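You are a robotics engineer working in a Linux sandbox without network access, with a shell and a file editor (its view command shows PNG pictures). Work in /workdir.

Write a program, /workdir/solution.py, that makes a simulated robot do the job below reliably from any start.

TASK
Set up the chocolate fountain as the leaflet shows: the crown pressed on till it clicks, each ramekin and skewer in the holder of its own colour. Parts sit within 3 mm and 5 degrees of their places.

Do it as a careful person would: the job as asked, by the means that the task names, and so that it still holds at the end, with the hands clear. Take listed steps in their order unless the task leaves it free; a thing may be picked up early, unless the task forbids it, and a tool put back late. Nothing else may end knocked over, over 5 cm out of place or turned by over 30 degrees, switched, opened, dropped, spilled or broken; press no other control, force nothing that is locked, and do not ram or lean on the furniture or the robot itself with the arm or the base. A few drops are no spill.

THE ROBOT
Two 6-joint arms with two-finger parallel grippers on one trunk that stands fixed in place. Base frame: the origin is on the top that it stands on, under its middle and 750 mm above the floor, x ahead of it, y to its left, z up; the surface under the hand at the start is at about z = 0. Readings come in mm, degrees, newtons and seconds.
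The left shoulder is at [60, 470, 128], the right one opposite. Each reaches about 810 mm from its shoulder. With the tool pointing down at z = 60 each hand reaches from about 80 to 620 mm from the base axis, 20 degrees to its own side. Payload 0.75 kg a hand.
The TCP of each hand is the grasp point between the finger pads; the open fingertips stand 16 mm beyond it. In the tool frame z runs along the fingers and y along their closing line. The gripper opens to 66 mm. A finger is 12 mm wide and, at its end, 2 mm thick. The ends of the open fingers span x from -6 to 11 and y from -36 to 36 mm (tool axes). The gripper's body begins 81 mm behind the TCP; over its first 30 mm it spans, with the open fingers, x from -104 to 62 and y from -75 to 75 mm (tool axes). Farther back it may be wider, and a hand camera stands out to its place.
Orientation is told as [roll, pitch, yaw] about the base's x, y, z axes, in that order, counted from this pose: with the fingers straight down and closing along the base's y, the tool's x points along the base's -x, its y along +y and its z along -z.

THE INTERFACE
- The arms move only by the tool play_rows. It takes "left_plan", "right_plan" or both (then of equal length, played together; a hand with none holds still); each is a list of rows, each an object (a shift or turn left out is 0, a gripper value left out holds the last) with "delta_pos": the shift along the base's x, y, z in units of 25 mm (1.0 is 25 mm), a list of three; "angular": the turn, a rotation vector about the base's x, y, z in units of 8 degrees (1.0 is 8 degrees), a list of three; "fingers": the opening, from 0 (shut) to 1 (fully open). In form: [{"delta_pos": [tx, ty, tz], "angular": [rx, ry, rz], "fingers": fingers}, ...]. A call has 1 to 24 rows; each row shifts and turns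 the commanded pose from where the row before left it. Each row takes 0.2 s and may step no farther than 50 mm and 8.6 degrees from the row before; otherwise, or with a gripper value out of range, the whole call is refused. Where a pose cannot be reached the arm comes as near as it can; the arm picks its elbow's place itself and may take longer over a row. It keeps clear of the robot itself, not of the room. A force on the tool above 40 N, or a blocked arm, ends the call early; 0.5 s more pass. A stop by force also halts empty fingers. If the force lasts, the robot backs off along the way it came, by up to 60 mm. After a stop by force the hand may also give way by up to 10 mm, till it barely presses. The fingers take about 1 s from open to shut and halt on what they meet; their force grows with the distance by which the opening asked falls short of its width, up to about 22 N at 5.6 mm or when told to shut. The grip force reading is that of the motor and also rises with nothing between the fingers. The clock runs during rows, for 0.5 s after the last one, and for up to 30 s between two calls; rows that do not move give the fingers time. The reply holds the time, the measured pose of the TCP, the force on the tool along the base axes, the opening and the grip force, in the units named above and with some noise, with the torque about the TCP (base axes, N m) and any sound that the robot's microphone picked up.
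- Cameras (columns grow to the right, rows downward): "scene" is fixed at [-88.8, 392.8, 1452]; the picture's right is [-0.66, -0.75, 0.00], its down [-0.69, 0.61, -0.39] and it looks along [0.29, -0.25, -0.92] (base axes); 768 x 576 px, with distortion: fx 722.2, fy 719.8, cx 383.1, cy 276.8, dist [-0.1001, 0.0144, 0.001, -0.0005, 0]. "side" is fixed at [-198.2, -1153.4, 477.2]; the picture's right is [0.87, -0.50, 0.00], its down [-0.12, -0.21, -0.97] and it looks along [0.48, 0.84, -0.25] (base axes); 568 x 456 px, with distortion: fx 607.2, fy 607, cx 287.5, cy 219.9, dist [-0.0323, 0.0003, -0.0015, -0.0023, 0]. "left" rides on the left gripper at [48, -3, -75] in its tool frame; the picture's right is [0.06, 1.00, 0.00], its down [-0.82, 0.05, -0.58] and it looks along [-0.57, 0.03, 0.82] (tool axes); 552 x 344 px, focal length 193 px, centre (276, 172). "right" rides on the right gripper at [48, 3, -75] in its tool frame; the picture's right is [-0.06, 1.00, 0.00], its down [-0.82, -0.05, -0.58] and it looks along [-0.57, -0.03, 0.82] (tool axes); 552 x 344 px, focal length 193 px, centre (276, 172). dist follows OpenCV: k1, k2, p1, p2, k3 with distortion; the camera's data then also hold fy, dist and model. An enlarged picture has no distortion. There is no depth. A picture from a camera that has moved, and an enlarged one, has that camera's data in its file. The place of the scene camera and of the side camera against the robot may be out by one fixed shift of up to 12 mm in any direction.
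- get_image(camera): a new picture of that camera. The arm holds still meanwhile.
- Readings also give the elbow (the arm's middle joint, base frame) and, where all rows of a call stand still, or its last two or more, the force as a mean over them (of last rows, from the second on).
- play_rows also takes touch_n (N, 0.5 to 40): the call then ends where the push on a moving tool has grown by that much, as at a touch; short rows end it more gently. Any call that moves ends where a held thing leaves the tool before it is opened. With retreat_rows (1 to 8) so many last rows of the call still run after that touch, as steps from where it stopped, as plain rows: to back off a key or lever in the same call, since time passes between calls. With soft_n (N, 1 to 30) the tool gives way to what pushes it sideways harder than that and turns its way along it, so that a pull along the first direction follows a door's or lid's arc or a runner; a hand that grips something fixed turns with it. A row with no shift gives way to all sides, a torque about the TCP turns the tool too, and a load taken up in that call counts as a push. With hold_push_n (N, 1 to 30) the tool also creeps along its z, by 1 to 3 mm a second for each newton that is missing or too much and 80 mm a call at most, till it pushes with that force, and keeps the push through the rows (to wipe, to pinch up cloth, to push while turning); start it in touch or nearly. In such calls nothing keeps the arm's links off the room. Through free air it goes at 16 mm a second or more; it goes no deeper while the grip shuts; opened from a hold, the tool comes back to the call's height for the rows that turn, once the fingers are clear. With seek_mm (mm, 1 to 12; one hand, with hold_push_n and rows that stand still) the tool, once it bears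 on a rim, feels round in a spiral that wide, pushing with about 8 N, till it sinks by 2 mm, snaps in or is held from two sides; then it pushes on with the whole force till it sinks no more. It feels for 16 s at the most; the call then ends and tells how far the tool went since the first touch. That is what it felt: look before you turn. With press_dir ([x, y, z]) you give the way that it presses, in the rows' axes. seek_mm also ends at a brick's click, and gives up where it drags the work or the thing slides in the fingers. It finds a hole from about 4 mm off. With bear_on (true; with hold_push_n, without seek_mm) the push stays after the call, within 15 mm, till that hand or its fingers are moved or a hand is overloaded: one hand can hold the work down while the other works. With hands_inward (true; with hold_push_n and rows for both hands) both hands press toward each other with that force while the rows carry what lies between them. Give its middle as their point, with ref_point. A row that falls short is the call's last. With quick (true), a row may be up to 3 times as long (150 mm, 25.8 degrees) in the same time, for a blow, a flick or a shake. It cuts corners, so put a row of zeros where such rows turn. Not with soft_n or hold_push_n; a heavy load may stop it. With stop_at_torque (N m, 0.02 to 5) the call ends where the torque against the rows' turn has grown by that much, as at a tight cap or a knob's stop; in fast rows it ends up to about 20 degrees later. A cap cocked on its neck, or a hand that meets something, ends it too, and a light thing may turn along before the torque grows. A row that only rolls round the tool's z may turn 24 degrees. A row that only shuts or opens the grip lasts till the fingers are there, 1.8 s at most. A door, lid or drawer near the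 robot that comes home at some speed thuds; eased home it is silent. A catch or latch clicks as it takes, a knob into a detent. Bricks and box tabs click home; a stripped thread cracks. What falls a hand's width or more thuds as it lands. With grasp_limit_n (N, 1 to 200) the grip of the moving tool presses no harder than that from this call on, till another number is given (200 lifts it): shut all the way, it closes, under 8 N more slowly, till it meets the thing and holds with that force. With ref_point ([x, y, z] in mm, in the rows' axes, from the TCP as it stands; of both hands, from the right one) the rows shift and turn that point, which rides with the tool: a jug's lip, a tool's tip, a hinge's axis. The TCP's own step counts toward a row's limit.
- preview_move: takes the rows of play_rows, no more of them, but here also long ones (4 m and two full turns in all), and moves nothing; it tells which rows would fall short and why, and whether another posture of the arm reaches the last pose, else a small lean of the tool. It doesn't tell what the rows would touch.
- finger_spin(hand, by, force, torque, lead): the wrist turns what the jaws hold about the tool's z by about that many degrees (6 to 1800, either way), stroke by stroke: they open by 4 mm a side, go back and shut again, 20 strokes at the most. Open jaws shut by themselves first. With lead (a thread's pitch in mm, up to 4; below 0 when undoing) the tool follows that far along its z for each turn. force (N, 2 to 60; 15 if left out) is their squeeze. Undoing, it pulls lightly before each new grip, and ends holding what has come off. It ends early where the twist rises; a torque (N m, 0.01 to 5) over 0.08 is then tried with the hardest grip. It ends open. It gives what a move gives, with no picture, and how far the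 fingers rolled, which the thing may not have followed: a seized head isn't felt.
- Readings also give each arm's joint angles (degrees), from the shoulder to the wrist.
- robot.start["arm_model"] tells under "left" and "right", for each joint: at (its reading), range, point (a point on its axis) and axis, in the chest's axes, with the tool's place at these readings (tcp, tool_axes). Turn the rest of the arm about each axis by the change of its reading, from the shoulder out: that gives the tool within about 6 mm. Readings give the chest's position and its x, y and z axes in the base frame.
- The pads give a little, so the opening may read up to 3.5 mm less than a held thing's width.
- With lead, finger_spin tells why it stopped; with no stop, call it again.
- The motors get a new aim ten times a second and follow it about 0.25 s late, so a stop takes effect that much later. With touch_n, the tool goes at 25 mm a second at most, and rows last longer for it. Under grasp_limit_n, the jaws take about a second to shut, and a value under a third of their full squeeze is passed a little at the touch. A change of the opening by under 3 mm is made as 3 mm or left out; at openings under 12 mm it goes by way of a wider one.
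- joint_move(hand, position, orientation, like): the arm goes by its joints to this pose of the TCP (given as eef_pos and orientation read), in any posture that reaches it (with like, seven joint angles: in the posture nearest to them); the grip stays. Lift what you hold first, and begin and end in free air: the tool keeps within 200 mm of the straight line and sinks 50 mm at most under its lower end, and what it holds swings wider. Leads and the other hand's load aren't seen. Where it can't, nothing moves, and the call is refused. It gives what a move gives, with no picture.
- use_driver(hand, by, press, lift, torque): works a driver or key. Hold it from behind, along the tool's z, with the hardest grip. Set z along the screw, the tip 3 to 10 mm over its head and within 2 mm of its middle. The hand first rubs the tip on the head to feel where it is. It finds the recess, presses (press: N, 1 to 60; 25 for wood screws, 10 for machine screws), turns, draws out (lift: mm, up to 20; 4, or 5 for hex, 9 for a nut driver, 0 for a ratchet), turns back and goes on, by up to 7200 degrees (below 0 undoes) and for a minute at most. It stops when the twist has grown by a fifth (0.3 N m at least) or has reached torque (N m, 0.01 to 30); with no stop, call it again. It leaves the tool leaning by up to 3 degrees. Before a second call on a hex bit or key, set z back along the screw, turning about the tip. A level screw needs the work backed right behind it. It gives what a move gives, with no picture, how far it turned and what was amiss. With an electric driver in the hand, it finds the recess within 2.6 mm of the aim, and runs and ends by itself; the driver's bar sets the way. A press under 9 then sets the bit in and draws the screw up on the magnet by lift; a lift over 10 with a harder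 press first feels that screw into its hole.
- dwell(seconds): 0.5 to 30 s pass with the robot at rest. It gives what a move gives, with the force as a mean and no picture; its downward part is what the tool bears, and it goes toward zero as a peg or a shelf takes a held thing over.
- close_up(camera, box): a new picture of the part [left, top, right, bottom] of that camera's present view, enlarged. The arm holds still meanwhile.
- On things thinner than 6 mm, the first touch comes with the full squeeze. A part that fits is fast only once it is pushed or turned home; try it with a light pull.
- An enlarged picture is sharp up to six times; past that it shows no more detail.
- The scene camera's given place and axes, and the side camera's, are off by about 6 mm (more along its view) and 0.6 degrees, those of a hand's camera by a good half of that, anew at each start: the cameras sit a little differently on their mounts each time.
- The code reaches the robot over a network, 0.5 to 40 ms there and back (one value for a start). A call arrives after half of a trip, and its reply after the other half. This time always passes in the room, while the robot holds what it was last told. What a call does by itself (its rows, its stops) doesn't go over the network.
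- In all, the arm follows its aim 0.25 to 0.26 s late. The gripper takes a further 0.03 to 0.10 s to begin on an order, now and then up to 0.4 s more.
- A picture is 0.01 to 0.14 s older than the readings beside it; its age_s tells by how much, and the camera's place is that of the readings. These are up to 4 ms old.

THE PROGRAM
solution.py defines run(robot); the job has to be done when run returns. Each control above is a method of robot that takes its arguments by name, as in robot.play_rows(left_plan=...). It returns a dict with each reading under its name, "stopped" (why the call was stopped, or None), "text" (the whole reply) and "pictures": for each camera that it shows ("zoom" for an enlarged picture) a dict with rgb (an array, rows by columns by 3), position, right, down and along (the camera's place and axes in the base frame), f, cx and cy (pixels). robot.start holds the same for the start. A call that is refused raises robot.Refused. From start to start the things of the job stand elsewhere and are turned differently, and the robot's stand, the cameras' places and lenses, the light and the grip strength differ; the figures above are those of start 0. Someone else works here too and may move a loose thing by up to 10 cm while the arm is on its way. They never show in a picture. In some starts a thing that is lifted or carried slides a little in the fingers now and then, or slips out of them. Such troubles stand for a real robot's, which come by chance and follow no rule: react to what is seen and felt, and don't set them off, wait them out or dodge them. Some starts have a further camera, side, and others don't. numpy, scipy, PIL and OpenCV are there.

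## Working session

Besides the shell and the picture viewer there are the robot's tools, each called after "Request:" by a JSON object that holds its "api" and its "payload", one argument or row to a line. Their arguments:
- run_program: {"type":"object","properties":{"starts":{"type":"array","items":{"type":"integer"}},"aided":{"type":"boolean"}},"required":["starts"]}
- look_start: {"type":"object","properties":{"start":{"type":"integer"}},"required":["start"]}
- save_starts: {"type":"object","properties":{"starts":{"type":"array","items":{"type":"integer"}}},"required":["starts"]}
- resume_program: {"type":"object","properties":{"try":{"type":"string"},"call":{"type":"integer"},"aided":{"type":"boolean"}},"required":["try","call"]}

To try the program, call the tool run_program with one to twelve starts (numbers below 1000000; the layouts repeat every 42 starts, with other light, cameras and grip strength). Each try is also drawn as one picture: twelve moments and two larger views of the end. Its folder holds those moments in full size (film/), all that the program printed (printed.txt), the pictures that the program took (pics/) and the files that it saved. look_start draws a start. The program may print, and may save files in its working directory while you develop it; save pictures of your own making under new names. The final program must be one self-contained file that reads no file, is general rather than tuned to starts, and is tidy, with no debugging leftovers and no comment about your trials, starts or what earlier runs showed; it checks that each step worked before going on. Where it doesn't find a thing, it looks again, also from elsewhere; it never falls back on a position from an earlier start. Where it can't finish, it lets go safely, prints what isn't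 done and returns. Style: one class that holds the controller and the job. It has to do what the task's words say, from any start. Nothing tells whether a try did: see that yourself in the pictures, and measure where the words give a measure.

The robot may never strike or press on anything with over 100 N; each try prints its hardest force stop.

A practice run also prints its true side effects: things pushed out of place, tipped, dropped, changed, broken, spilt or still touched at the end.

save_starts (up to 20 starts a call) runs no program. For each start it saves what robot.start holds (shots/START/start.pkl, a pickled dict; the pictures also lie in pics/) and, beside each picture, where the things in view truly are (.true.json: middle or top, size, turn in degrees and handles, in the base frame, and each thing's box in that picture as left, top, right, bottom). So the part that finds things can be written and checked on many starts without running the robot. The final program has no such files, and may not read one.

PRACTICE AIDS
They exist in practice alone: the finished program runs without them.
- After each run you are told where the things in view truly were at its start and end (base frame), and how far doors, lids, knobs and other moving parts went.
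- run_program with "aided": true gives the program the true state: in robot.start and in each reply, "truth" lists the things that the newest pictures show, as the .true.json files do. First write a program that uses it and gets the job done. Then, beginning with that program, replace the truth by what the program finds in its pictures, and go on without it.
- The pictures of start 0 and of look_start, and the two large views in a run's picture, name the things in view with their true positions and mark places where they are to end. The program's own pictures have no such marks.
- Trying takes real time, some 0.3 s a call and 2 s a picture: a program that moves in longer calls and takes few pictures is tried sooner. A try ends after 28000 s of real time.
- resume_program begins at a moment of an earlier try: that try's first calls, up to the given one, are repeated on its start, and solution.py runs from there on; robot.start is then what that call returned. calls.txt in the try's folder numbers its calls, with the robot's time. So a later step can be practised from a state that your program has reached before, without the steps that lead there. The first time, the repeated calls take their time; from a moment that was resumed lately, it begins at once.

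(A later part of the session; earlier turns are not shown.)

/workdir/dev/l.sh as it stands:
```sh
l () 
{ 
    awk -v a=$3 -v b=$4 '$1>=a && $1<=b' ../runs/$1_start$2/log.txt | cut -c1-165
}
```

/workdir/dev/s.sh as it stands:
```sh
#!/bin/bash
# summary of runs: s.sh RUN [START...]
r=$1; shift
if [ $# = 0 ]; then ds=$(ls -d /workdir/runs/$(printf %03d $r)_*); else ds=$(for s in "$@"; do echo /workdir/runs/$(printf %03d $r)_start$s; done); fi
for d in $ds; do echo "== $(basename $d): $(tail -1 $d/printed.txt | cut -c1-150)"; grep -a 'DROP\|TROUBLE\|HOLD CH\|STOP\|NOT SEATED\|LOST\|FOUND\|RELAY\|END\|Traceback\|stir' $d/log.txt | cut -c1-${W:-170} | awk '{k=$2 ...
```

Request:
{"api": "run_program", "payload": {
  "starts": [151,152,153,154,155,156]
}}

```text
start 151: the program ran to its end; ended at 869 s after 608 calls; force stops 0; side effects: none; picture: runs/041_start151/film.png
truly, at the start (base frame, mm): fountain base middle [347.0, 71.0, 54.0], turned -90.0 degrees; fountain basin middle [406.0, 308.0, 32.0], turned -90.0 degrees; auger middle [447.0, 443.0, 95.0], turned -90.0 degrees; fountain tower middle [360.0, -129.0, 77.0], turned -90.0 degrees; large tier middle [333.0, 501.0, 25.0], turned 86.0 degrees; medium tier middle [188.0, 363.0, 24.0], turned 8.0 degrees; small tier middle [360.0, -217.0, 24.0], turned -90.0 degrees; strawberry ramekin middle [155.0, -229.0, 27.0], turned 93.0 degrees; sponge ramekin middle [277.0, -192.0, 34.0], turned 67.0 degrees; marshmallow ramekin middle [239.0, -326.0, 34.0], turned 56.0 degrees; dipping skewer middle [455.0, -144.0, 88.0], turned -90.0 degrees; dipping skewer middle [452.0, -302.0, 88.0], turned -90.0 degrees; dipping skewer middle [452.0, -224.0, 88.0], turned -90.0 degrees;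 dipping skewer middle [455.0, -108.0, 88.0], turned -90.0 degrees; dipping skewer middle [456.0, -262.0, 88.0], turned -90.0 degrees; dipping skewer middle [455.0, -186.0, 88.0], turned -90.0 degrees
truly, at the end (base frame, mm): fountain base middle [347.0, 71.0, 54.0], turned -90.0 degrees; fountain basin middle [347.0, 72.0, 98.0], turned -120.0 degrees; auger middle [347.0, 71.0, 153.0], turned -136.0 degrees; fountain tower middle [348.0, 73.0, 147.0], turned -83.0 degrees; large tier middle [348.0, 73.0, 136.0], turned 7.0 degrees; medium tier middle [348.0, 72.0, 165.0], turned 146.0 degrees; small tier middle [348.0, 72.0, 191.0], turned -41.0 degrees; strawberry ramekin middle [273.0, 144.0, 46.0], turned -59.0 degrees; sponge ramekin middle [242.0, 71.0, 46.0], turned 68.0 degrees; marshmallow ramekin middle [272.0, -2.0, 46.0], turned 73.0 degrees; dipping skewer middle [356.0, 189.0, 88.0], turned 11.0 degrees; dipping skewer middle [400.0, 179.0, 88.0], turned 9.0 degrees; dipping skewer middle [435.0, 154.0, 88.0], turned 42.0 degrees; dipping skewer middle [433.0, -15.0, 88.0], turned -120.0 degrees; dipping skewer middle [397.0, -39.0, 88.0], turned -70.0 degrees; dipping skewer middle [357.0, -49.0, 88.0], turned -70.0 degrees
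The fountain is set up.

start 152: the program ran to its end; ended at 879 s after 614 calls; force stops 0; side effects: none; picture: runs/041_start152/film.png
truly, at the start (base frame, mm): fountain base middle [367.0, 40.0, 54.0], turned -93.0 degrees; fountain basin middle [437.0, 274.0, 32.0], turned -93.0 degrees; auger middle [485.0, 407.0, 95.0], turned -93.0 degrees; fountain tower middle [389.0, -144.0, 77.0], turned 9.0 degrees; large tier middle [253.0, 405.0, 27.0], turned -176.0 degrees; medium tier middle [285.0, 257.0, 25.0], turned -93.0 degrees; small tier middle [366.0, -248.0, 24.0], turned -93.0 degrees; strawberry ramekin middle [278.0, -151.0, 34.0], turned -93.0 degrees; sponge ramekin middle [251.0, -280.0, 34.0], turned 4.0 degrees; marshmallow ramekin middle [275.0, -420.0, 27.0], turned 0.0 degrees; dipping skewer middle [464.0, -179.0, 88.0], turned -93.0 degrees; dipping skewer middle [454.0, -338.0, 88.0], turned -93.0 degrees; dipping skewer middle [457.0, -260.0, 88.0], turned -93.0 degrees; dipping skewer middle [466.0, -144.0, 88.0], turned -93.0 degrees; dipping skewer middle [459.0, -297.0, 88.0], turned -93.0 degrees; dipping skewer middle [462.0, -222.0, 88.0], turned -93.0 degrees
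truly, at the end (base frame, mm): fountain base middle [367.0, 40.0, 54.0], turned -93.0 degrees; fountain basin middle [369.0, 40.0, 98.0], turned -115.0 degrees; auger middle [368.0, 40.0, 153.0], turned -140.0 degrees; fountain tower middle [369.0, 40.0, 147.0], turned 13.0 degrees; large tier middle [370.0, 40.0, 136.0], turned 169.0 degrees; medium tier middle [369.0, 40.0, 165.0], turned -106.0 degrees; small tier middle [369.0, 40.0, 191.0], turned -36.0 degrees; strawberry ramekin middle [296.0, 117.0, 46.0], turned -157.0 degrees; sponge ramekin middle [263.0, 46.0, 46.0], turned 1.0 degrees; marshmallow ramekin middle [289.0, -28.0, 46.0], turned -148.0 degrees; dipping skewer middle [379.0, 161.0, 88.0], turned 25.0 degrees; dipping skewer middle [423.0, 150.0, 88.0], turned 16.0 degrees; dipping skewer middle [457.0, 120.0, 88.0], turned 59.0 degrees; dipping skewer middle [448.0, -49.0, 88.0], turned -124.0 degrees; dipping skewer middle [413.0, -74.0, 88.0], turned -74.0 degrees; dipping skewer middle [369.0, -82.0, 88.0], turned -73.0 degrees
The fountain is set up.

start 153: the program ran to its end; ended at 869 s after 588 calls; force stops 0; side effects: fountain purple skewer is still touched; picture: runs/041_start153/film.png
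truly, at the start (base frame, mm): fountain base middle [385.0, 20.0, 54.0], turned -89.0 degrees; fountain basin middle [439.0, 258.0, 32.0], turned -89.0 degrees; auger middle [478.0, 394.0, 95.0], turned -89.0 degrees; fountain tower middle [417.0, -178.0, 77.0], turned 104.0 degrees; large tier middle [276.0, 380.0, 27.0], turned 83.0 degrees; medium tier middle [273.0, 240.0, 25.0], turned -104.0 degrees; small tier middle [520.0, -438.0, 12.0], turned 23.0 degrees; strawberry ramekin middle [310.0, -177.0, 34.0], turned -89.0 degrees; sponge ramekin middle [194.0, -351.0, 27.0], turned 97.0 degrees; marshmallow ramekin middle [324.0, -276.0, 34.0], turned -45.0 degrees; dipping skewer middle [497.0, -192.0, 88.0], turned -89.0 degrees; dipping skewer middle [497.0, -351.0, 88.0], turned -89.0 degrees; dipping skewer middle [496.0, -273.0, 88.0], turned -89.0 degrees; dipping skewer middle [496.0, -157.0, 88.0], turned -89.0 degrees; dipping skewer middle [500.0, -311.0, 88.0], turned -89.0 degrees; dipping skewer middle [498.0, -235.0, 88.0], turned -89.0 degrees
truly, at the end (base frame, mm): fountain base middle [385.0, 20.0, 54.0], turned -89.0 degrees; fountain basin middle [385.0, 20.0, 98.0], turned -118.0 degrees; auger middle [385.0, 20.0, 153.0], turned -131.0 degrees; fountain tower middle [385.0, 20.0, 147.0], turned 155.0 degrees; large tier middle [385.0, 20.0, 136.0], turned 34.0 degrees; medium tier middle [385.0, 21.0, 165.0], turned -84.0 degrees; small tier middle [385.0, 21.0, 191.0], turned 44.0 degrees; strawberry ramekin middle [308.0, 92.0, 46.0], turned -149.0 degrees; sponge ramekin middle [279.0, 18.0, 46.0], turned -55.0 degrees; marshmallow ramekin middle [311.0, -53.0, 46.0], turned -24.0 degrees; dipping skewer middle [496.0, -192.0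, 88.0], turned -89.0 degrees; dipping skewer middle [433.0, 130.0, 88.0], turned 41.0 degrees; dipping skewer middle [469.0, 106.0, 88.0], turned 42.0 degrees; dipping skewer middle [472.0, -63.0, 88.0], turned -128.0 degrees; dipping skewer middle [438.0, -91.0, 88.0], turned -69.0 degrees; dipping skewer middle [417.0, -117.0, 139.0], turned -69.0 degrees
 shaft_end
    r=oldend(view,frame); log('  tip','%.1f %.2f'%r); strip(view,frame,r[0],'%.0f'%r[0]); return r
                                                      ~~~~~^^^^^^^^^^^^^^^^^^^^^^^^^^^^^
  File "/workdir/dev/harness.py", line 100, in strip
    k=int((93-e)/.33); im[k,:8]=im[k,-8:]=(0,255,0)
                       ~~^^^^^^
IndexError: index 419 is out of bounds for axis 0 with size 400

start 154: the program ran to its end; ended at 842 s after 603 calls; force stops 0; side effects: none; picture: runs/041_start154/film.png
truly, at the start (base frame, mm): fountain base middle [347.0, 71.0, 54.0], turned -90.0 degrees; fountain basin middle [406.0, 308.0, 32.0], turned -90.0 degrees; auger middle [447.0, 443.0, 95.0], turned -90.0 degrees; fountain tower middle [338.0, -136.0, 77.0], turned 93.0 degrees; large tier middle [246.0, 495.0, 25.0], turned -135.0 degrees; medium tier middle [216.0, 327.0, 25.0], turned -106.0 degrees; small tier middle [360.0, -217.0, 24.0], turned -90.0 degrees; strawberry ramekin middle [268.0, -124.0, 34.0], turned -90.0 degrees; sponge ramekin middle [273.0, -258.0, 34.0], turned 133.0 degrees; marshmallow ramekin middle [266.0, -396.0, 27.0], turned 9.0 degrees; dipping skewer middle [455.0, -143.0, 88.0], turned -90.0 degrees; dipping skewer middle [452.0, -302.0, 88.0], turned -90.0 degrees; dipping skewer middle [452.0, -224.0, 88.0], turned -90.0 degrees; dipping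 skewer middle [455.0, -108.0, 88.0], turned -90.0 degrees; dipping skewer middle [456.0, -261.0, 88.0], turned -90.0 degrees; dipping skewer middle [455.0, -186.0, 88.0], turned -90.0 degrees
truly, at the end (base frame, mm): fountain base middle [347.0, 71.0, 54.0], turned -90.0 degrees; fountain basin middle [346.0, 72.0, 98.0], turned -106.0 degrees; auger middle [347.0, 72.0, 153.0], turned -139.0 degrees; fountain tower middle [346.0, 73.0, 147.0], turned 107.0 degrees; large tier middle [346.0, 72.0, 136.0], turned 113.0 degrees; medium tier middle [345.0, 73.0, 165.0], turned -127.0 degrees; small tier middle [346.0, 72.0, 191.0], turned -39.0 degrees; strawberry ramekin middle [271.0, 145.0, 46.0], turned -100.0 degrees; sponge ramekin middle [242.0, 72.0, 46.0], turned 123.0 degrees; marshmallow ramekin middle [271.0, -1.0, 46.0], turned 141.0 degrees; dipping skewer middle [355.0, 194.0, 88.0], turned 9.0 degrees; dipping skewer middle [397.0, 181.0, 88.0], turned 31.0 degrees; dipping skewer middle [436.0, 153.0, 88.0], turned 30.0 degrees; dipping skewer middle [432.0, -13.0, 88.0], turned -120.0 degrees; dipping skewer middle [397.0, -39.0, 88.0], turned -68.0 degrees; dipping skewer middle [352.0, -49.0, 88.0], turned -59.0 degrees
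The fountain is set up.

start 155: the program ran to its end; ended at 722 s after 305 calls; force stops 3, the hardest at 46 N; side effects: none; picture: runs/041_start155/film.png
truly, at the start (base frame, mm): fountain base middle [347.0, 71.0, 54.0], turned -90.0 degrees; fountain basin middle [406.0, 308.0, 32.0], turned -90.0 degrees; auger middle [447.0, 443.0, 95.0], turned -90.0 degrees; fountain tower middle [360.0, -129.0, 77.0], turned -90.0 degrees; large tier middle [307.0, 426.0, 27.0], turned -90.0 degrees; medium tier middle [255.0, 283.0, 25.0], turned -90.0 degrees; small tier middle [360.0, -217.0, 24.0], turned -90.0 degrees; strawberry ramekin middle [149.0, -246.0, 27.0], turned -94.0 degrees; sponge ramekin middle [150.0, -345.0, 27.0], turned -91.0 degrees; marshmallow ramekin middle [239.0, -132.0, 34.0], turned 180.0 degrees; dipping skewer middle [455.0, -144.0, 88.0], turned -90.0 degrees; dipping skewer middle [452.0, -302.0, 88.0], turned -90.0 degrees; dipping skewer middle [452.0, -224.0, 88.0], turned -90.0 degrees; dipping skewer middle [455.0, -108.0, 88.0], turned -90.0 degrees; dipping skewer middle [456.0, -262.0, 88.0], turned -90.0 degrees; dipping skewer middle [455.0, -186.0, 88.0], turned -90.0 degrees
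truly, at the end (base frame, mm): fountain base middle [347.0, 71.0, 54.0], turned -90.0 degrees; fountain basin middle [406.0, 308.0, 32.0], turned -90.0 degrees; auger middle [447.0, 443.0, 95.0], turned -90.0 degrees; fountain tower middle [360.0, -129.0, 77.0], turned -90.0 degrees; large tier middle [307.0, 426.0, 27.0], turned -90.0 degrees; medium tier middle [255.0, 283.0, 25.0], turned -90.0 degrees; small tier middle [360.0, -217.0, 24.0], turned -90.0 degrees; strawberry ramekin middle [271.0, 145.0, 46.0], turned 75.0 degrees; sponge ramekin middle [260.0, -178.0, 39.0], turned -164.0 degrees; marshmallow ramekin middle [271.0, -2.0, 46.0], turned -171.0 degrees; dipping skewer middle [455.0, -143.0, 88.0], turned -90.0 degrees; dipping skewer middle [452.0, -302.0, 88.0], turned -90.0 degrees; dipping skewer middle [452.0, -224.0, 88.0], turned -90.0 degrees; dipping skewer middle [455.0, -109.0, 88.0], turned -90.0 degrees; dipping skewer middle [456.0, -261.0, 88.0], turned -90.0 degrees; dipping skewer middle [455.0, -186.0, 88.0], turned -90.0 degrees
Not in place: ramekin, basin, auger, tower, large tier, medium tier, small tier, crown, skewer, skewer, skewer, skewer, skewer, skewer - the fingers don't get round the ramekin

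start 156: the program ran to its end; ended at 897 s after 642 calls; force stops 0; side effects: none; picture: runs/041_start156/film.png
truly, at the start (base frame, mm): fountain base middle [347.0, 71.0, 54.0], turned -90.0 degrees; fountain basin middle [406.0, 308.0, 32.0], turned -90.0 degrees; auger middle [447.0, 443.0, 95.0], turned -90.0 degrees; fountain tower middle [360.0, -129.0, 77.0], turned -90.0 degrees; large tier middle [307.0, 426.0, 27.0], turned -90.0 degrees; medium tier middle [188.0, 303.0, 24.0], turned -2.0 degrees; small tier middle [451.0, -387.0, 12.0], turned 164.0 degrees; strawberry ramekin middle [177.0, -264.0, 28.0], turned 108.0 degrees; sponge ramekin middle [278.0, -243.0, 34.0], turned 16.0 degrees; marshmallow ramekin middle [263.0, -134.0, 34.0], turned -131.0 degrees; dipping skewer middle [455.0, -143.0, 88.0], turned -90.0 degrees; dipping skewer middle [452.0, -302.0, 88.0], turned -90.0 degrees; dipping skewer middle [452.0, -224.0, 88.0], turned -90.0 degrees; dipping skewer middle [455.0, -108.0, 88.0], turned -90.0 degrees; dipping skewer middle [456.0, -261.0, 88.0], turned -90.0 degrees; dipping skewer middle [455.0, -186.0, 88.0], turned -90.0 degrees
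truly, at the end (base frame, mm): fountain base middle [347.0, 71.0, 54.0], turned -90.0 degrees; fountain basin middle [347.0, 69.0, 98.0], turned -110.0 degrees; auger middle [347.0, 70.0, 153.0], turned -137.0 degrees; fountain tower middle [348.0, 69.0, 147.0], turned -81.0 degrees; large tier middle [348.0, 68.0, 136.0], turned -129.0 degrees; medium tier middle [348.0, 68.0, 165.0], turned 22.0 degrees; small tier middle [348.0, 69.0, 191.0], turned 134.0 degrees; strawberry ramekin middle [271.0, 145.0, 46.0], turned -11.0 degrees; sponge ramekin middle [242.0, 71.0, 46.0], turned 16.0 degrees; marshmallow ramekin middle [271.0, -3.0, 46.0], turned -122.0 degrees; dipping skewer middle [355.0, 193.0, 88.0], turned 30.0 degrees; dipping skewer middle [396.0, 182.0, 88.0], turned 24.0 degrees; dipping skewer middle [432.0, 153.0, 88.0], turned 37.0 degrees; dipping skewer middle [436.0, -15.0, 88.0], turned -120.0 degrees; dipping skewer middle [396.0, -39.0, 88.0], turned -70.0 degrees; dipping skewer middle [355.0, -49.0, 88.0], turned -70.0 degrees
The fountain is set up.
```

```bash
cd /workdir/dev; sed -i 's|k=int((93-e)/.33); im|k=int(np.clip((93-e)/.33,0,len(im)-1)); im|' harness.py; ./s.sh 41 | grep -v ' stir \|LOST' | cut -c1-220; . ./l.sh; l 041 155 72 310 | grep -v 'locate' | cut -c1-170
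```

```text
== 041_start151: The fountain is set up.
 608 END 1605s cpu 102s mem 603MB
== 041_start152: The fountain is set up.
  75 TROUBLE RuntimeError('the ramekin is not where it was') < install fetch close_in aim_at
  86 FOUND ramekin [ 278.1 -209.1   11.8] t0.5 0
 614 END 1493s cpu 114s mem 602MB
== 041_start153: 
 132   RELAY ('right', 85, 7.6) [163.2 -43.   27. ] t90.0 38.1s
 588 Traceback (most recent call last):
 588 END 1577s cpu 154s mem 759MB
== 041_start154: The fountain is set up.
 603 END 1526s cpu 103s mem 598MB
== 041_start155: Not in place: ramekin, basin, auger, tower, large tier, medium tier, small tier, crown, skewer, skewer, skewer, skewer, skewer, skewer - the fingers d
 129   RELAY ('right', 150, 30.5) [ 208.2 -118.    39. ] t90.0 44.0s
 141 STOP stopped in row 1 (right hand): the force on the tool passed its limit at 46 N (the readings are from after the stop); the commanded pose is now the measured one
 141 TROUBLE RuntimeError('the grip on the ramekin failed') < install fetch close_in
 151   RELAY None None 43.0s
 151   RELAY ('right', 150, 35.0) [ 208.2 -118.    39. ] t90.0 43.3s
 158 STOP stopped in row 4 (right hand): the force on the tool passed its limit at 40 N (the readings are from after the stop); the commanded pose is now the measured one
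 158 TROUBLE RuntimeError('the arm was stopped: stopped in row 4 (right hand): the force on the tool passed its limit at 40 N (the readings are from after the stop); the 
 166   RELAY None None 40.2s
 166   RELAY ('right', 150, 42.5) [ 208.2 -118.    39. ] t90.0 40.4s
 169 TROUBLE RuntimeError('no room for the fingers at the ramekin') < install fetch close_in aim_at
 178   RELAY None None 30.2s
 178   RELAY ('right', 145, 45.9) [ 208.2 -208.    39. ] t90.0 39.9s
 181 TROUBLE RuntimeError('no room for the fingers at the ramekin') < install fetch close_in aim_at
 190   RELAY None None 37.3s
 190   RELAY ('right', 150, 50.3) [ 208.2 -118.    39. ] t90.0 39.5s
 193 TROUBLE RuntimeError('no room for the fingers at the ramekin') < install fetch close_in aim_at
 202   RELAY None None 39.2s
 202   RELAY None None 36.2s
 202   RELAY ('right', 90, 23.9) [ 208.2 -208.    39. ] t90.0 38.9s
 209 STOP stopped in row 3 (right hand): the force on the tool passed its limit at 40 N (the readings are from after the stop); the commanded pose is now the measured one
 209 TROUBLE RuntimeError('the arm was stopped: stopped in row 3 (right hand): the force on the tool passed its limit at 40 N (the readings are from after the stop); the 
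 218   RELAY None None 39.1s
 218   RELAY ('right', -140, 40.0) [ 214.7 -169.2   39. ] t90.0 40.6s
 224 STOP short row 2 (row 2: the arm would meet the robot's body; short by 4.0 mm and 1.0 degrees)
 225 STOP short row 1 (row 1: the arm would meet the robot's body; short by 4.0 mm and 1.0 degrees)
== 041_start156: The fountain is set up.
 642 END 1629s cpu 109s mem 595MB
  72   note ramekin 0.86 ev 0.86 [ 160.1 -245.5   27.6] t91.2 slid 0.0 
  73   note ramekin 0.78 ev 0.78 [ 160.3 -343.2   28. ] t91.3 slid 3.0 
  73 SURVEY rack [ 445.  -205.6    0. ] t0.0 236s
  73    ramekin (array([ 139., -244.,   27.]), 91) [0.43 0.27 0.31] 0
  73    ramekin (array([ 230., -132.,   33.]), 1) [0.1  0.44 0.44] 2
  73    ramekin (array([ 139., -343.,   28.]), 91) [0.35 0.34 0.32] 1
  73    basin (array([400., 307.,  32.]), 0)  None
  73    auger (array([442., 441.,  95.]), 0)  None
  73    tower (array([ 351., -130.,   77.]), 0)  None
  73    large tier (array([302., 425.,  27.]), 0)  None
  73    medium tier (array([249., 283.,  25.]), 0)  None
  73    small tier (array([ 350., -218.,   24.]), 0)  None
  73    crown (array([ 446., -388.,   14.]), 1)  None
  73    skewer (array([ 442., -226.,   88.]), 2) [0.48 0.41 0.11] 2
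  73    skewer (array([ 446., -110.,   88.]), 1) [0.26 0.51 0.23] 3
  73    skewer (array([ 442., -304.,   88.]), 2) [0.58 0.32 0.1 ] 1
  73    skewer (array([ 446., -264.,   88.]), 3) [0.18 0.29 0.53] 4
  73    skewer (array([ 446., -148.,   88.]), 1) [0.52 0.28 0.18] 0
  73    skewer (array([ 445., -188.,   88.]), 1) [0.36 0.2  0.44] 5
  73 INSTALL ramekin [ 160.1 -245.5   27.6] t91.2 236s
  74   plan ('right', 40, 2.7) 0.5s
  76   travel right [114.   7. 132. -40.  80. -45.] err [-0.  -1.2  0.1]
  77    fit look_at right ramekin 0.85 n197 [ 163.  -249.3   25.1] t90.3 moved [ 2.9 -3.7 -2.2] 0.8deg
  81   settle 1 [-0.8 -0.1 -0.5]
  82   grip 0 -> 52.5
  84    fit look_in_hand right ramekin 0.76 n121 [ 162.3 -250.8   54.8] t89.9 moved [-0.  -0.6 -0.1] 0.4deg
  86   travel right [ 80.  48.  51. -36.  58.  63.] err [ 3.4 -2.2 -4.2]
  87    fit look_in_hand right ramekin 0.79 n70 [267.1 141.2  47.3] t0.5 moved [-0.2 -0.1  0.1] 0.2deg
  89    fit look_in_hand right ramekin 0.77 n71 [263.8 142.8  39.1] t0.5 moved [ 0.1  0.1 -0.2] 0.2deg
  94   settle 5 [-0.3  0.9  0.1]
  95   push to -2 h 1.3 off [ 0.1 -0.4] F [-0.9, 5.2, 8.4]
  96   push to -3 h 1.3 off [0.5 1. ] F [-2.2, -10.1, 4.2]
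 100    fit look_at right ramekin 0.83 n106 [263.9 144.7  25.3] t0.4 moved [-1.3 -0.4  0.1] 0.1deg
 100 DONE ramekin [-0.3  0.8  1.3] t0.4
 100 INSTALL ramekin [ 229.7 -132.2   11.8] t0.5 297s
 102   travel right [-50. -15.  85.   0. 100.   0.] err [-0.1 -0.9  1.7]
 104   plan ('right', 15, 0.2) 0.3s
 105   travel right [ 64.  -1. 118.  -1.  48.   5.] err [-0.7 -2.5  1.1]
 106    fit look_at right ramekin 0.86 n209 [ 230.7 -132.6   11.4] t0.2 moved [ 0.8 -0.6 -0.4] 0.7deg
 107    fit review scene ramekin 0.00 n0 [ 160.3 -343.2   28. ] t91.3 moved [0. 0. 0.] 0.0deg
 110   settle 1 [-0.7  1.   0.3]
 111   grip 0 -> 52.5
 113    fit look_in_hand right ramekin 0.71 n147 [ 228.1 -133.2   39.6] t0.7 moved [-0.9  1.4  0.4] 0.1deg
 114   travel right [66. 25. 84.  1. 56. -4.] err [-0.6 -1.2 -0.4]
 115    fit look_in_hand right ramekin 0.75 n124 [261.7  -3.9  51.7] t0.5 moved [-0.1 -0.1  0.1] 0.2deg
 117   push to 12 h 13.2 off [0.2 0.2] F [1.3, 1.9, 4.2]
 118    fit look_in_hand right ramekin 0.74 n112 [262.8  -2.3  36.8] t0.2 moved [ 0.  -0.1  0. ] 0.1deg
 119   settle 1 [-0.4  0.3  2.6]
 120   push to -2 h 1.1 off [0.6 0.2] F [0.0, 0.2, 7.8]
 121   push to -3 h 1.0 off [0.6 0.4] F [-2.7, -7.5, 7.7]
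 125    fit look_at right ramekin 0.87 n149 [262.8  -1.7  24.7] t0.2 moved [-1.1 -0.4 -0.3] 0.1deg
 125 DONE ramekin [-0.5  0.2  0.7] t0.2
 125 INSTALL ramekin [ 160.3 -343.2   28. ] t91.3 356s
 127   travel right [-50. -15.  85.   0. 100.   0.] err [-1.  -1.9  3. ]
 129   plan None 1.2s
 129   RELAY ('right', 150, 30.5) [ 208.2 -118.    39. ] t90.0 44.0s
 131   travel right [ 13.  14. 134.  27.  91. 162.] err [-0.  -0.6  0. ]
 132    fit look_at right ramekin 0.77 n142 [ 162.1 -345.4   25. ] t90.3 moved [ 1.8 -2.  -2.7] 1.0deg
 140   settle 6 [ 3.  -0.6  1.1]
 141 STOP stopped in row 1 (right hand): the force on the tool passed its limit at 46 N (the readings are from after the stop); the commanded pose is now the measure
 141   grip 0 -> 58.1
 141 TROUBLE RuntimeError('the grip on the ramekin failed') < install fetch close_in
 145   travel right [-50. -15.  85.   0. 100.   0.] err [25.9  0.9 -8. ]
 149 INSTALL ramekin [ 162.1 -345.4   25. ] t90.3 477s
 151   plan None 1.5s
 151   RELAY None None 43.0s
 151   plan None 1.4s
 151   RELAY ('right', 150, 35.0) [ 208.2 -118.    39. ] t90.0 43.3s
 152   travel right [ 12.  15. 134.  26.  92. 161.] err [ 9.7 -2.1  3.3]
 153    fit look_at right ramekin 0.78 n140 [ 157.5 -343.5   24.8] t90.2 moved [-4.6  1.1 -0.1] 2.1deg
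 154   travel right [ 14.  15. 134.  26.  92. 161.] err [ 4.9 -0.3  2.2]
 155    fit look_at right ramekin 0.59 n141 [ 156.5 -343.5   23.8] t88.0 moved [-0.9 -0.  -0.2] 2.2deg
 155    fit look_at right ramekin 0.58 n141 [ 156.5 -343.5   23.8] t87.9 moved [-1.  -0.  -0.2] 2.3deg
 158 STOP stopped in row 4 (right hand): the force on the tool passed its limit at 40 N (the readings are from after the stop); the commanded pose is now the measure
 158 TROUBLE RuntimeError('the arm was stopped: stopped in row 4 (right hand): the force on the tool passed its limit at 40 N (the readings are from after the stop);
 161   travel right [-50. -15.  85.   0. 100.   0.] err [ 14.7   4.1 -16.6]
 165 INSTALL ramekin [ 156.5 -343.5   23.8] t88.0 618s
 166   plan None 1.4s
 166   RELAY None None 40.2s
 166   plan None 1.3s
 166   RELAY ('right', 150, 42.5) [ 208.2 -118.    39. ] t90.0 40.4s
 168   travel right [ 14.  17. 133.  26.  93. 161.] err [-4.4  0.8 -2.9]
 169    fit look_at right ramekin 0.74 n143 [ 157.2 -343.3   24.1] t86.6 moved [ 0.7 -0.3  0.8] 1.9deg
 169 TROUBLE RuntimeError('no room for the fingers at the ramekin') < install fetch close_in aim_at
 173   travel right [-50. -15.  85.   0. 100.   0.] err [ 4.4  0.4 -6.3]
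 177 INSTALL ramekin [ 157.2 -343.3   24.1] t86.6 755s
 178   plan None 1.3s
 178   RELAY None None 30.2s
 178   plan None 1.2s
 178   RELAY ('right', 145, 45.9) [ 208.2 -208.    39. ] t90.0 39.9s
 180   travel right [ 14.  14. 134.  26.  91. 161.] err [-0.7  0.6 -2. ]
 181    fit look_at right ramekin 0.55 n142 [ 157.  -343.6   23.9] t87.7 moved [-0.2  0.2 -0.6] 1.8deg
 181    fit look_at right ramekin 0.55 n141 [ 156.9 -343.6   23.9] t87.8 moved [-0.3  0.2 -0.6] 2.0deg
 181 TROUBLE RuntimeError('no room for the fingers at the ramekin') < install fetch close_in aim_at
 185   travel right [-50. -15.  85.   0. 100.   0.] err [ 1.3  0.4 -5.4]
 189 INSTALL ramekin [ 157.  -343.6   23.9] t87.7 874s
 190   plan None 1.3s
 190   RELAY None None 37.3s
 190   plan None 1.0s
 190   RELAY ('right', 150, 50.3) [ 208.2 -118.    39. ] t90.0 39.5s
 192   travel right [ 14.  17. 133.  26.  93. 161.] err [ 1.4  0.4 -0.1]
 193    fit look_at right ramekin 0.67 n143 [ 157.2 -343.7   24. ] t86.9 moved [0.3 0.1 0.4] 0.8deg
 193 TROUBLE RuntimeError('no room for the fingers at the ramekin') < install fetch close_in aim_at
 197   travel right [-50. -15.  85.   0. 100.   0.] err [ 1.6 -0.4 -2.6]
 201 INSTALL ramekin [ 157.2 -343.7   24. ] t86.9 1003s
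 202   plan None 1.3s
 202   RELAY None None 39.2s
 202   plan None 1.0s
 202   RELAY None None 36.2s
 202   plan None 1.4s
 202   RELAY ('right', 90, 23.9) [ 208.2 -208.    39. ] t90.0 38.9s
 204   travel right [  74.    2.  130.   -8.   87. -104.] err [ 1.4  0.  -0.2]
 205    fit look_at right ramekin 0.77 n158 [ 159.  -344.4   26.2] t91.4 moved [ 1.7 -1.1  0.6] 4.6deg
 209 STOP stopped in row 3 (right hand): the force on the tool passed its limit at 40 N (the readings are from after the stop); the commanded pose is now the measure
 209 TROUBLE RuntimeError('the arm was stopped: stopped in row 3 (right hand): the force on the tool passed its limit at 40 N (the readings are from after the stop);
 213   travel right [-50. -15.  85.   0. 100.   0.] err [ 1.3  0.1 -9.2]
 217 INSTALL ramekin [ 159.  -344.4   26.2] t91.4 1186s
 218   plan None 1.2s
 218   RELAY None None 39.1s
 218   plan None 1.3s
 218   RELAY ('right', -140, 40.0) [ 214.7 -169.2   39. ] t90.0 40.6s
 219   travel right [ 13.   7. 138.  27.  85. -19.] err [ 2.1  1.3 -2.3]
 220    fit look_at right ramekin 0.74 n153 [ 157.8 -342.1   26.5] t91.0 moved [-1.2  2.8  0.4] 1.3deg
 224 STOP short row 2 (row 2: the arm would meet the robot's body; short by 4.0 mm and 1.0 degrees)
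 225 STOP short row 1 (row 1: the arm would meet the robot's body; short by 4.0 mm and 1.0 degrees)
 226 STOP short row 1 (row 1: the arm would meet the robot's body; short by 4.0 mm and 1.0 degrees)
 227 STOP short row 1 (row 1: the arm would meet the robot's body; short by 4.0 mm and 1.0 degrees)
 228 STOP short row 1 (row 1: the arm would meet the robot's body; short by 4.0 mm and 1.0 degrees)
 228   settle 6 [6.9 0.2 2.8]
 228 TROUBLE RuntimeError("the fingers don't get round the ramekin") < install fetch close_in
 231   travel right [-50. -15.  85.   0. 100.   0.] err [ -0.5   2.4 -10.9]
 235 INSTALL ramekin [ 157.8 -342.1   26.5] t91.0 1339s
 237   plan None 1.2s
 237   RELAY None None 38.1s
 237   plan None 1.3s
 237   RELAY ('right', -140, 44.0) [ 214.7 -169.2   39. ] t90.0 38.8s
 238   travel right [ 17.   6. 137.  25.  85.  -6.] err [-0.4  4.6 -4.9]
 239    fit look_at right ramekin 0.74 n156 [ 157.7 -342.4   26.4] t91.1 moved [-0.  -0.4 -0.2] 0.2deg
 245 STOP short row 2 (row 2: the arm would meet the robot's body; short by 3.0 mm and 1.0 degrees)
 247   settle 6 [4.8 0.8 1.5]
 247 TROUBLE RuntimeError("the fingers don't get round the ramekin") < install fetch close_in
 250   travel right [-50. -15.  85.   0. 100.   0.] err [ 13.3   4.  -19.7]
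 254 INSTALL ramekin [ 157.7 -342.4   26.4] t91.1 1498s
 256   plan None 1.3s
 256   RELAY None None 39.7s
 256   plan None 1.3s
 256   RELAY ('right', -140, 48.4) [ 214.7 -169.2   39. ] t90.0 40.6s
 257   travel right [ 22.   5. 135.  22.  86.   6.] err [ 7.4  1.1 -0.5]
 258    fit look_at right ramekin 0.73 n155 [ 157.8 -341.9   26.3] t91.1 moved [ 0.   0.5 -0.1] 0.3deg
 266   settle 6 [4.  1.6 1.2]
 267   grip 0 -> 52.8
 269    fit look_in_hand right ramekin 0.80 n124 [ 155.9 -337.5   54.4] t90.8 moved [ 0.2  2.2 -0.1] 0.5deg
 270   travel right [ 75.  30.  92. -22. 103. -26.] err [ 5.  -0.3 -6.7]
 271    fit look_in_hand right ramekin 0.80 n123 [ 219.1 -170.2   62.5] t89.9 moved [-0.1  0.  -0.1] 0.2deg
 273   push to 4 h 2.2 off [2.4 2.2] F [0.0, -0.5, 3.3]
 274   push to -3 h -0.6 off [2.  1.9] F [-0.8, -1.2, 12.7]
 278    fit look_at right ramekin 0.81 n77 [ 220.2 -166.8   38.3] t90.4 moved [ 3.1  0.4 -0.2] 0.1deg
 278 INSTALL ramekin [ 220.2 -166.8   38.3] t90.4 1672s
 280   travel right [-50. -15.  85.   0. 100.   0.] err [ 13.9  18.5 -10.3]
 282   plan ('right', 40, 3.2) 0.6s
 283   travel right [ 23.  -2. 140.  63.  60.  58.] err [7.3 4.6 1.4]
 284    fit look_at right ramekin 0.85 n196 [ 221.7 -166.6   37.3] t89.7 moved [ 1.5  0.2 -0.7] 0.7deg
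 293   settle 6 [11.5  0.9 -0.1]
 293 TROUBLE RuntimeError("the fingers don't get round the ramekin") < install fetch close_in
 296   travel right [-50. -15.  85.   0. 100.   0.] err [  6.8  12.8 -11.9]
 298    fit review scene ramekin 0.09 n83 [ 224.8 -164.8   36. ] t88.6 moved [ 2.7  1.7 -0.9] 1.5deg
 299    fit review scene ramekin 0.18 n120 [ 222.3 -170.1   36.5] t85.1 moved [ 0.3 -3.5  0.9] 4.6deg
 299 LOST ramekin [ 221.7 -166.6   37.3] t89.7
 305 END 1757s cpu 791s mem 647MB
```

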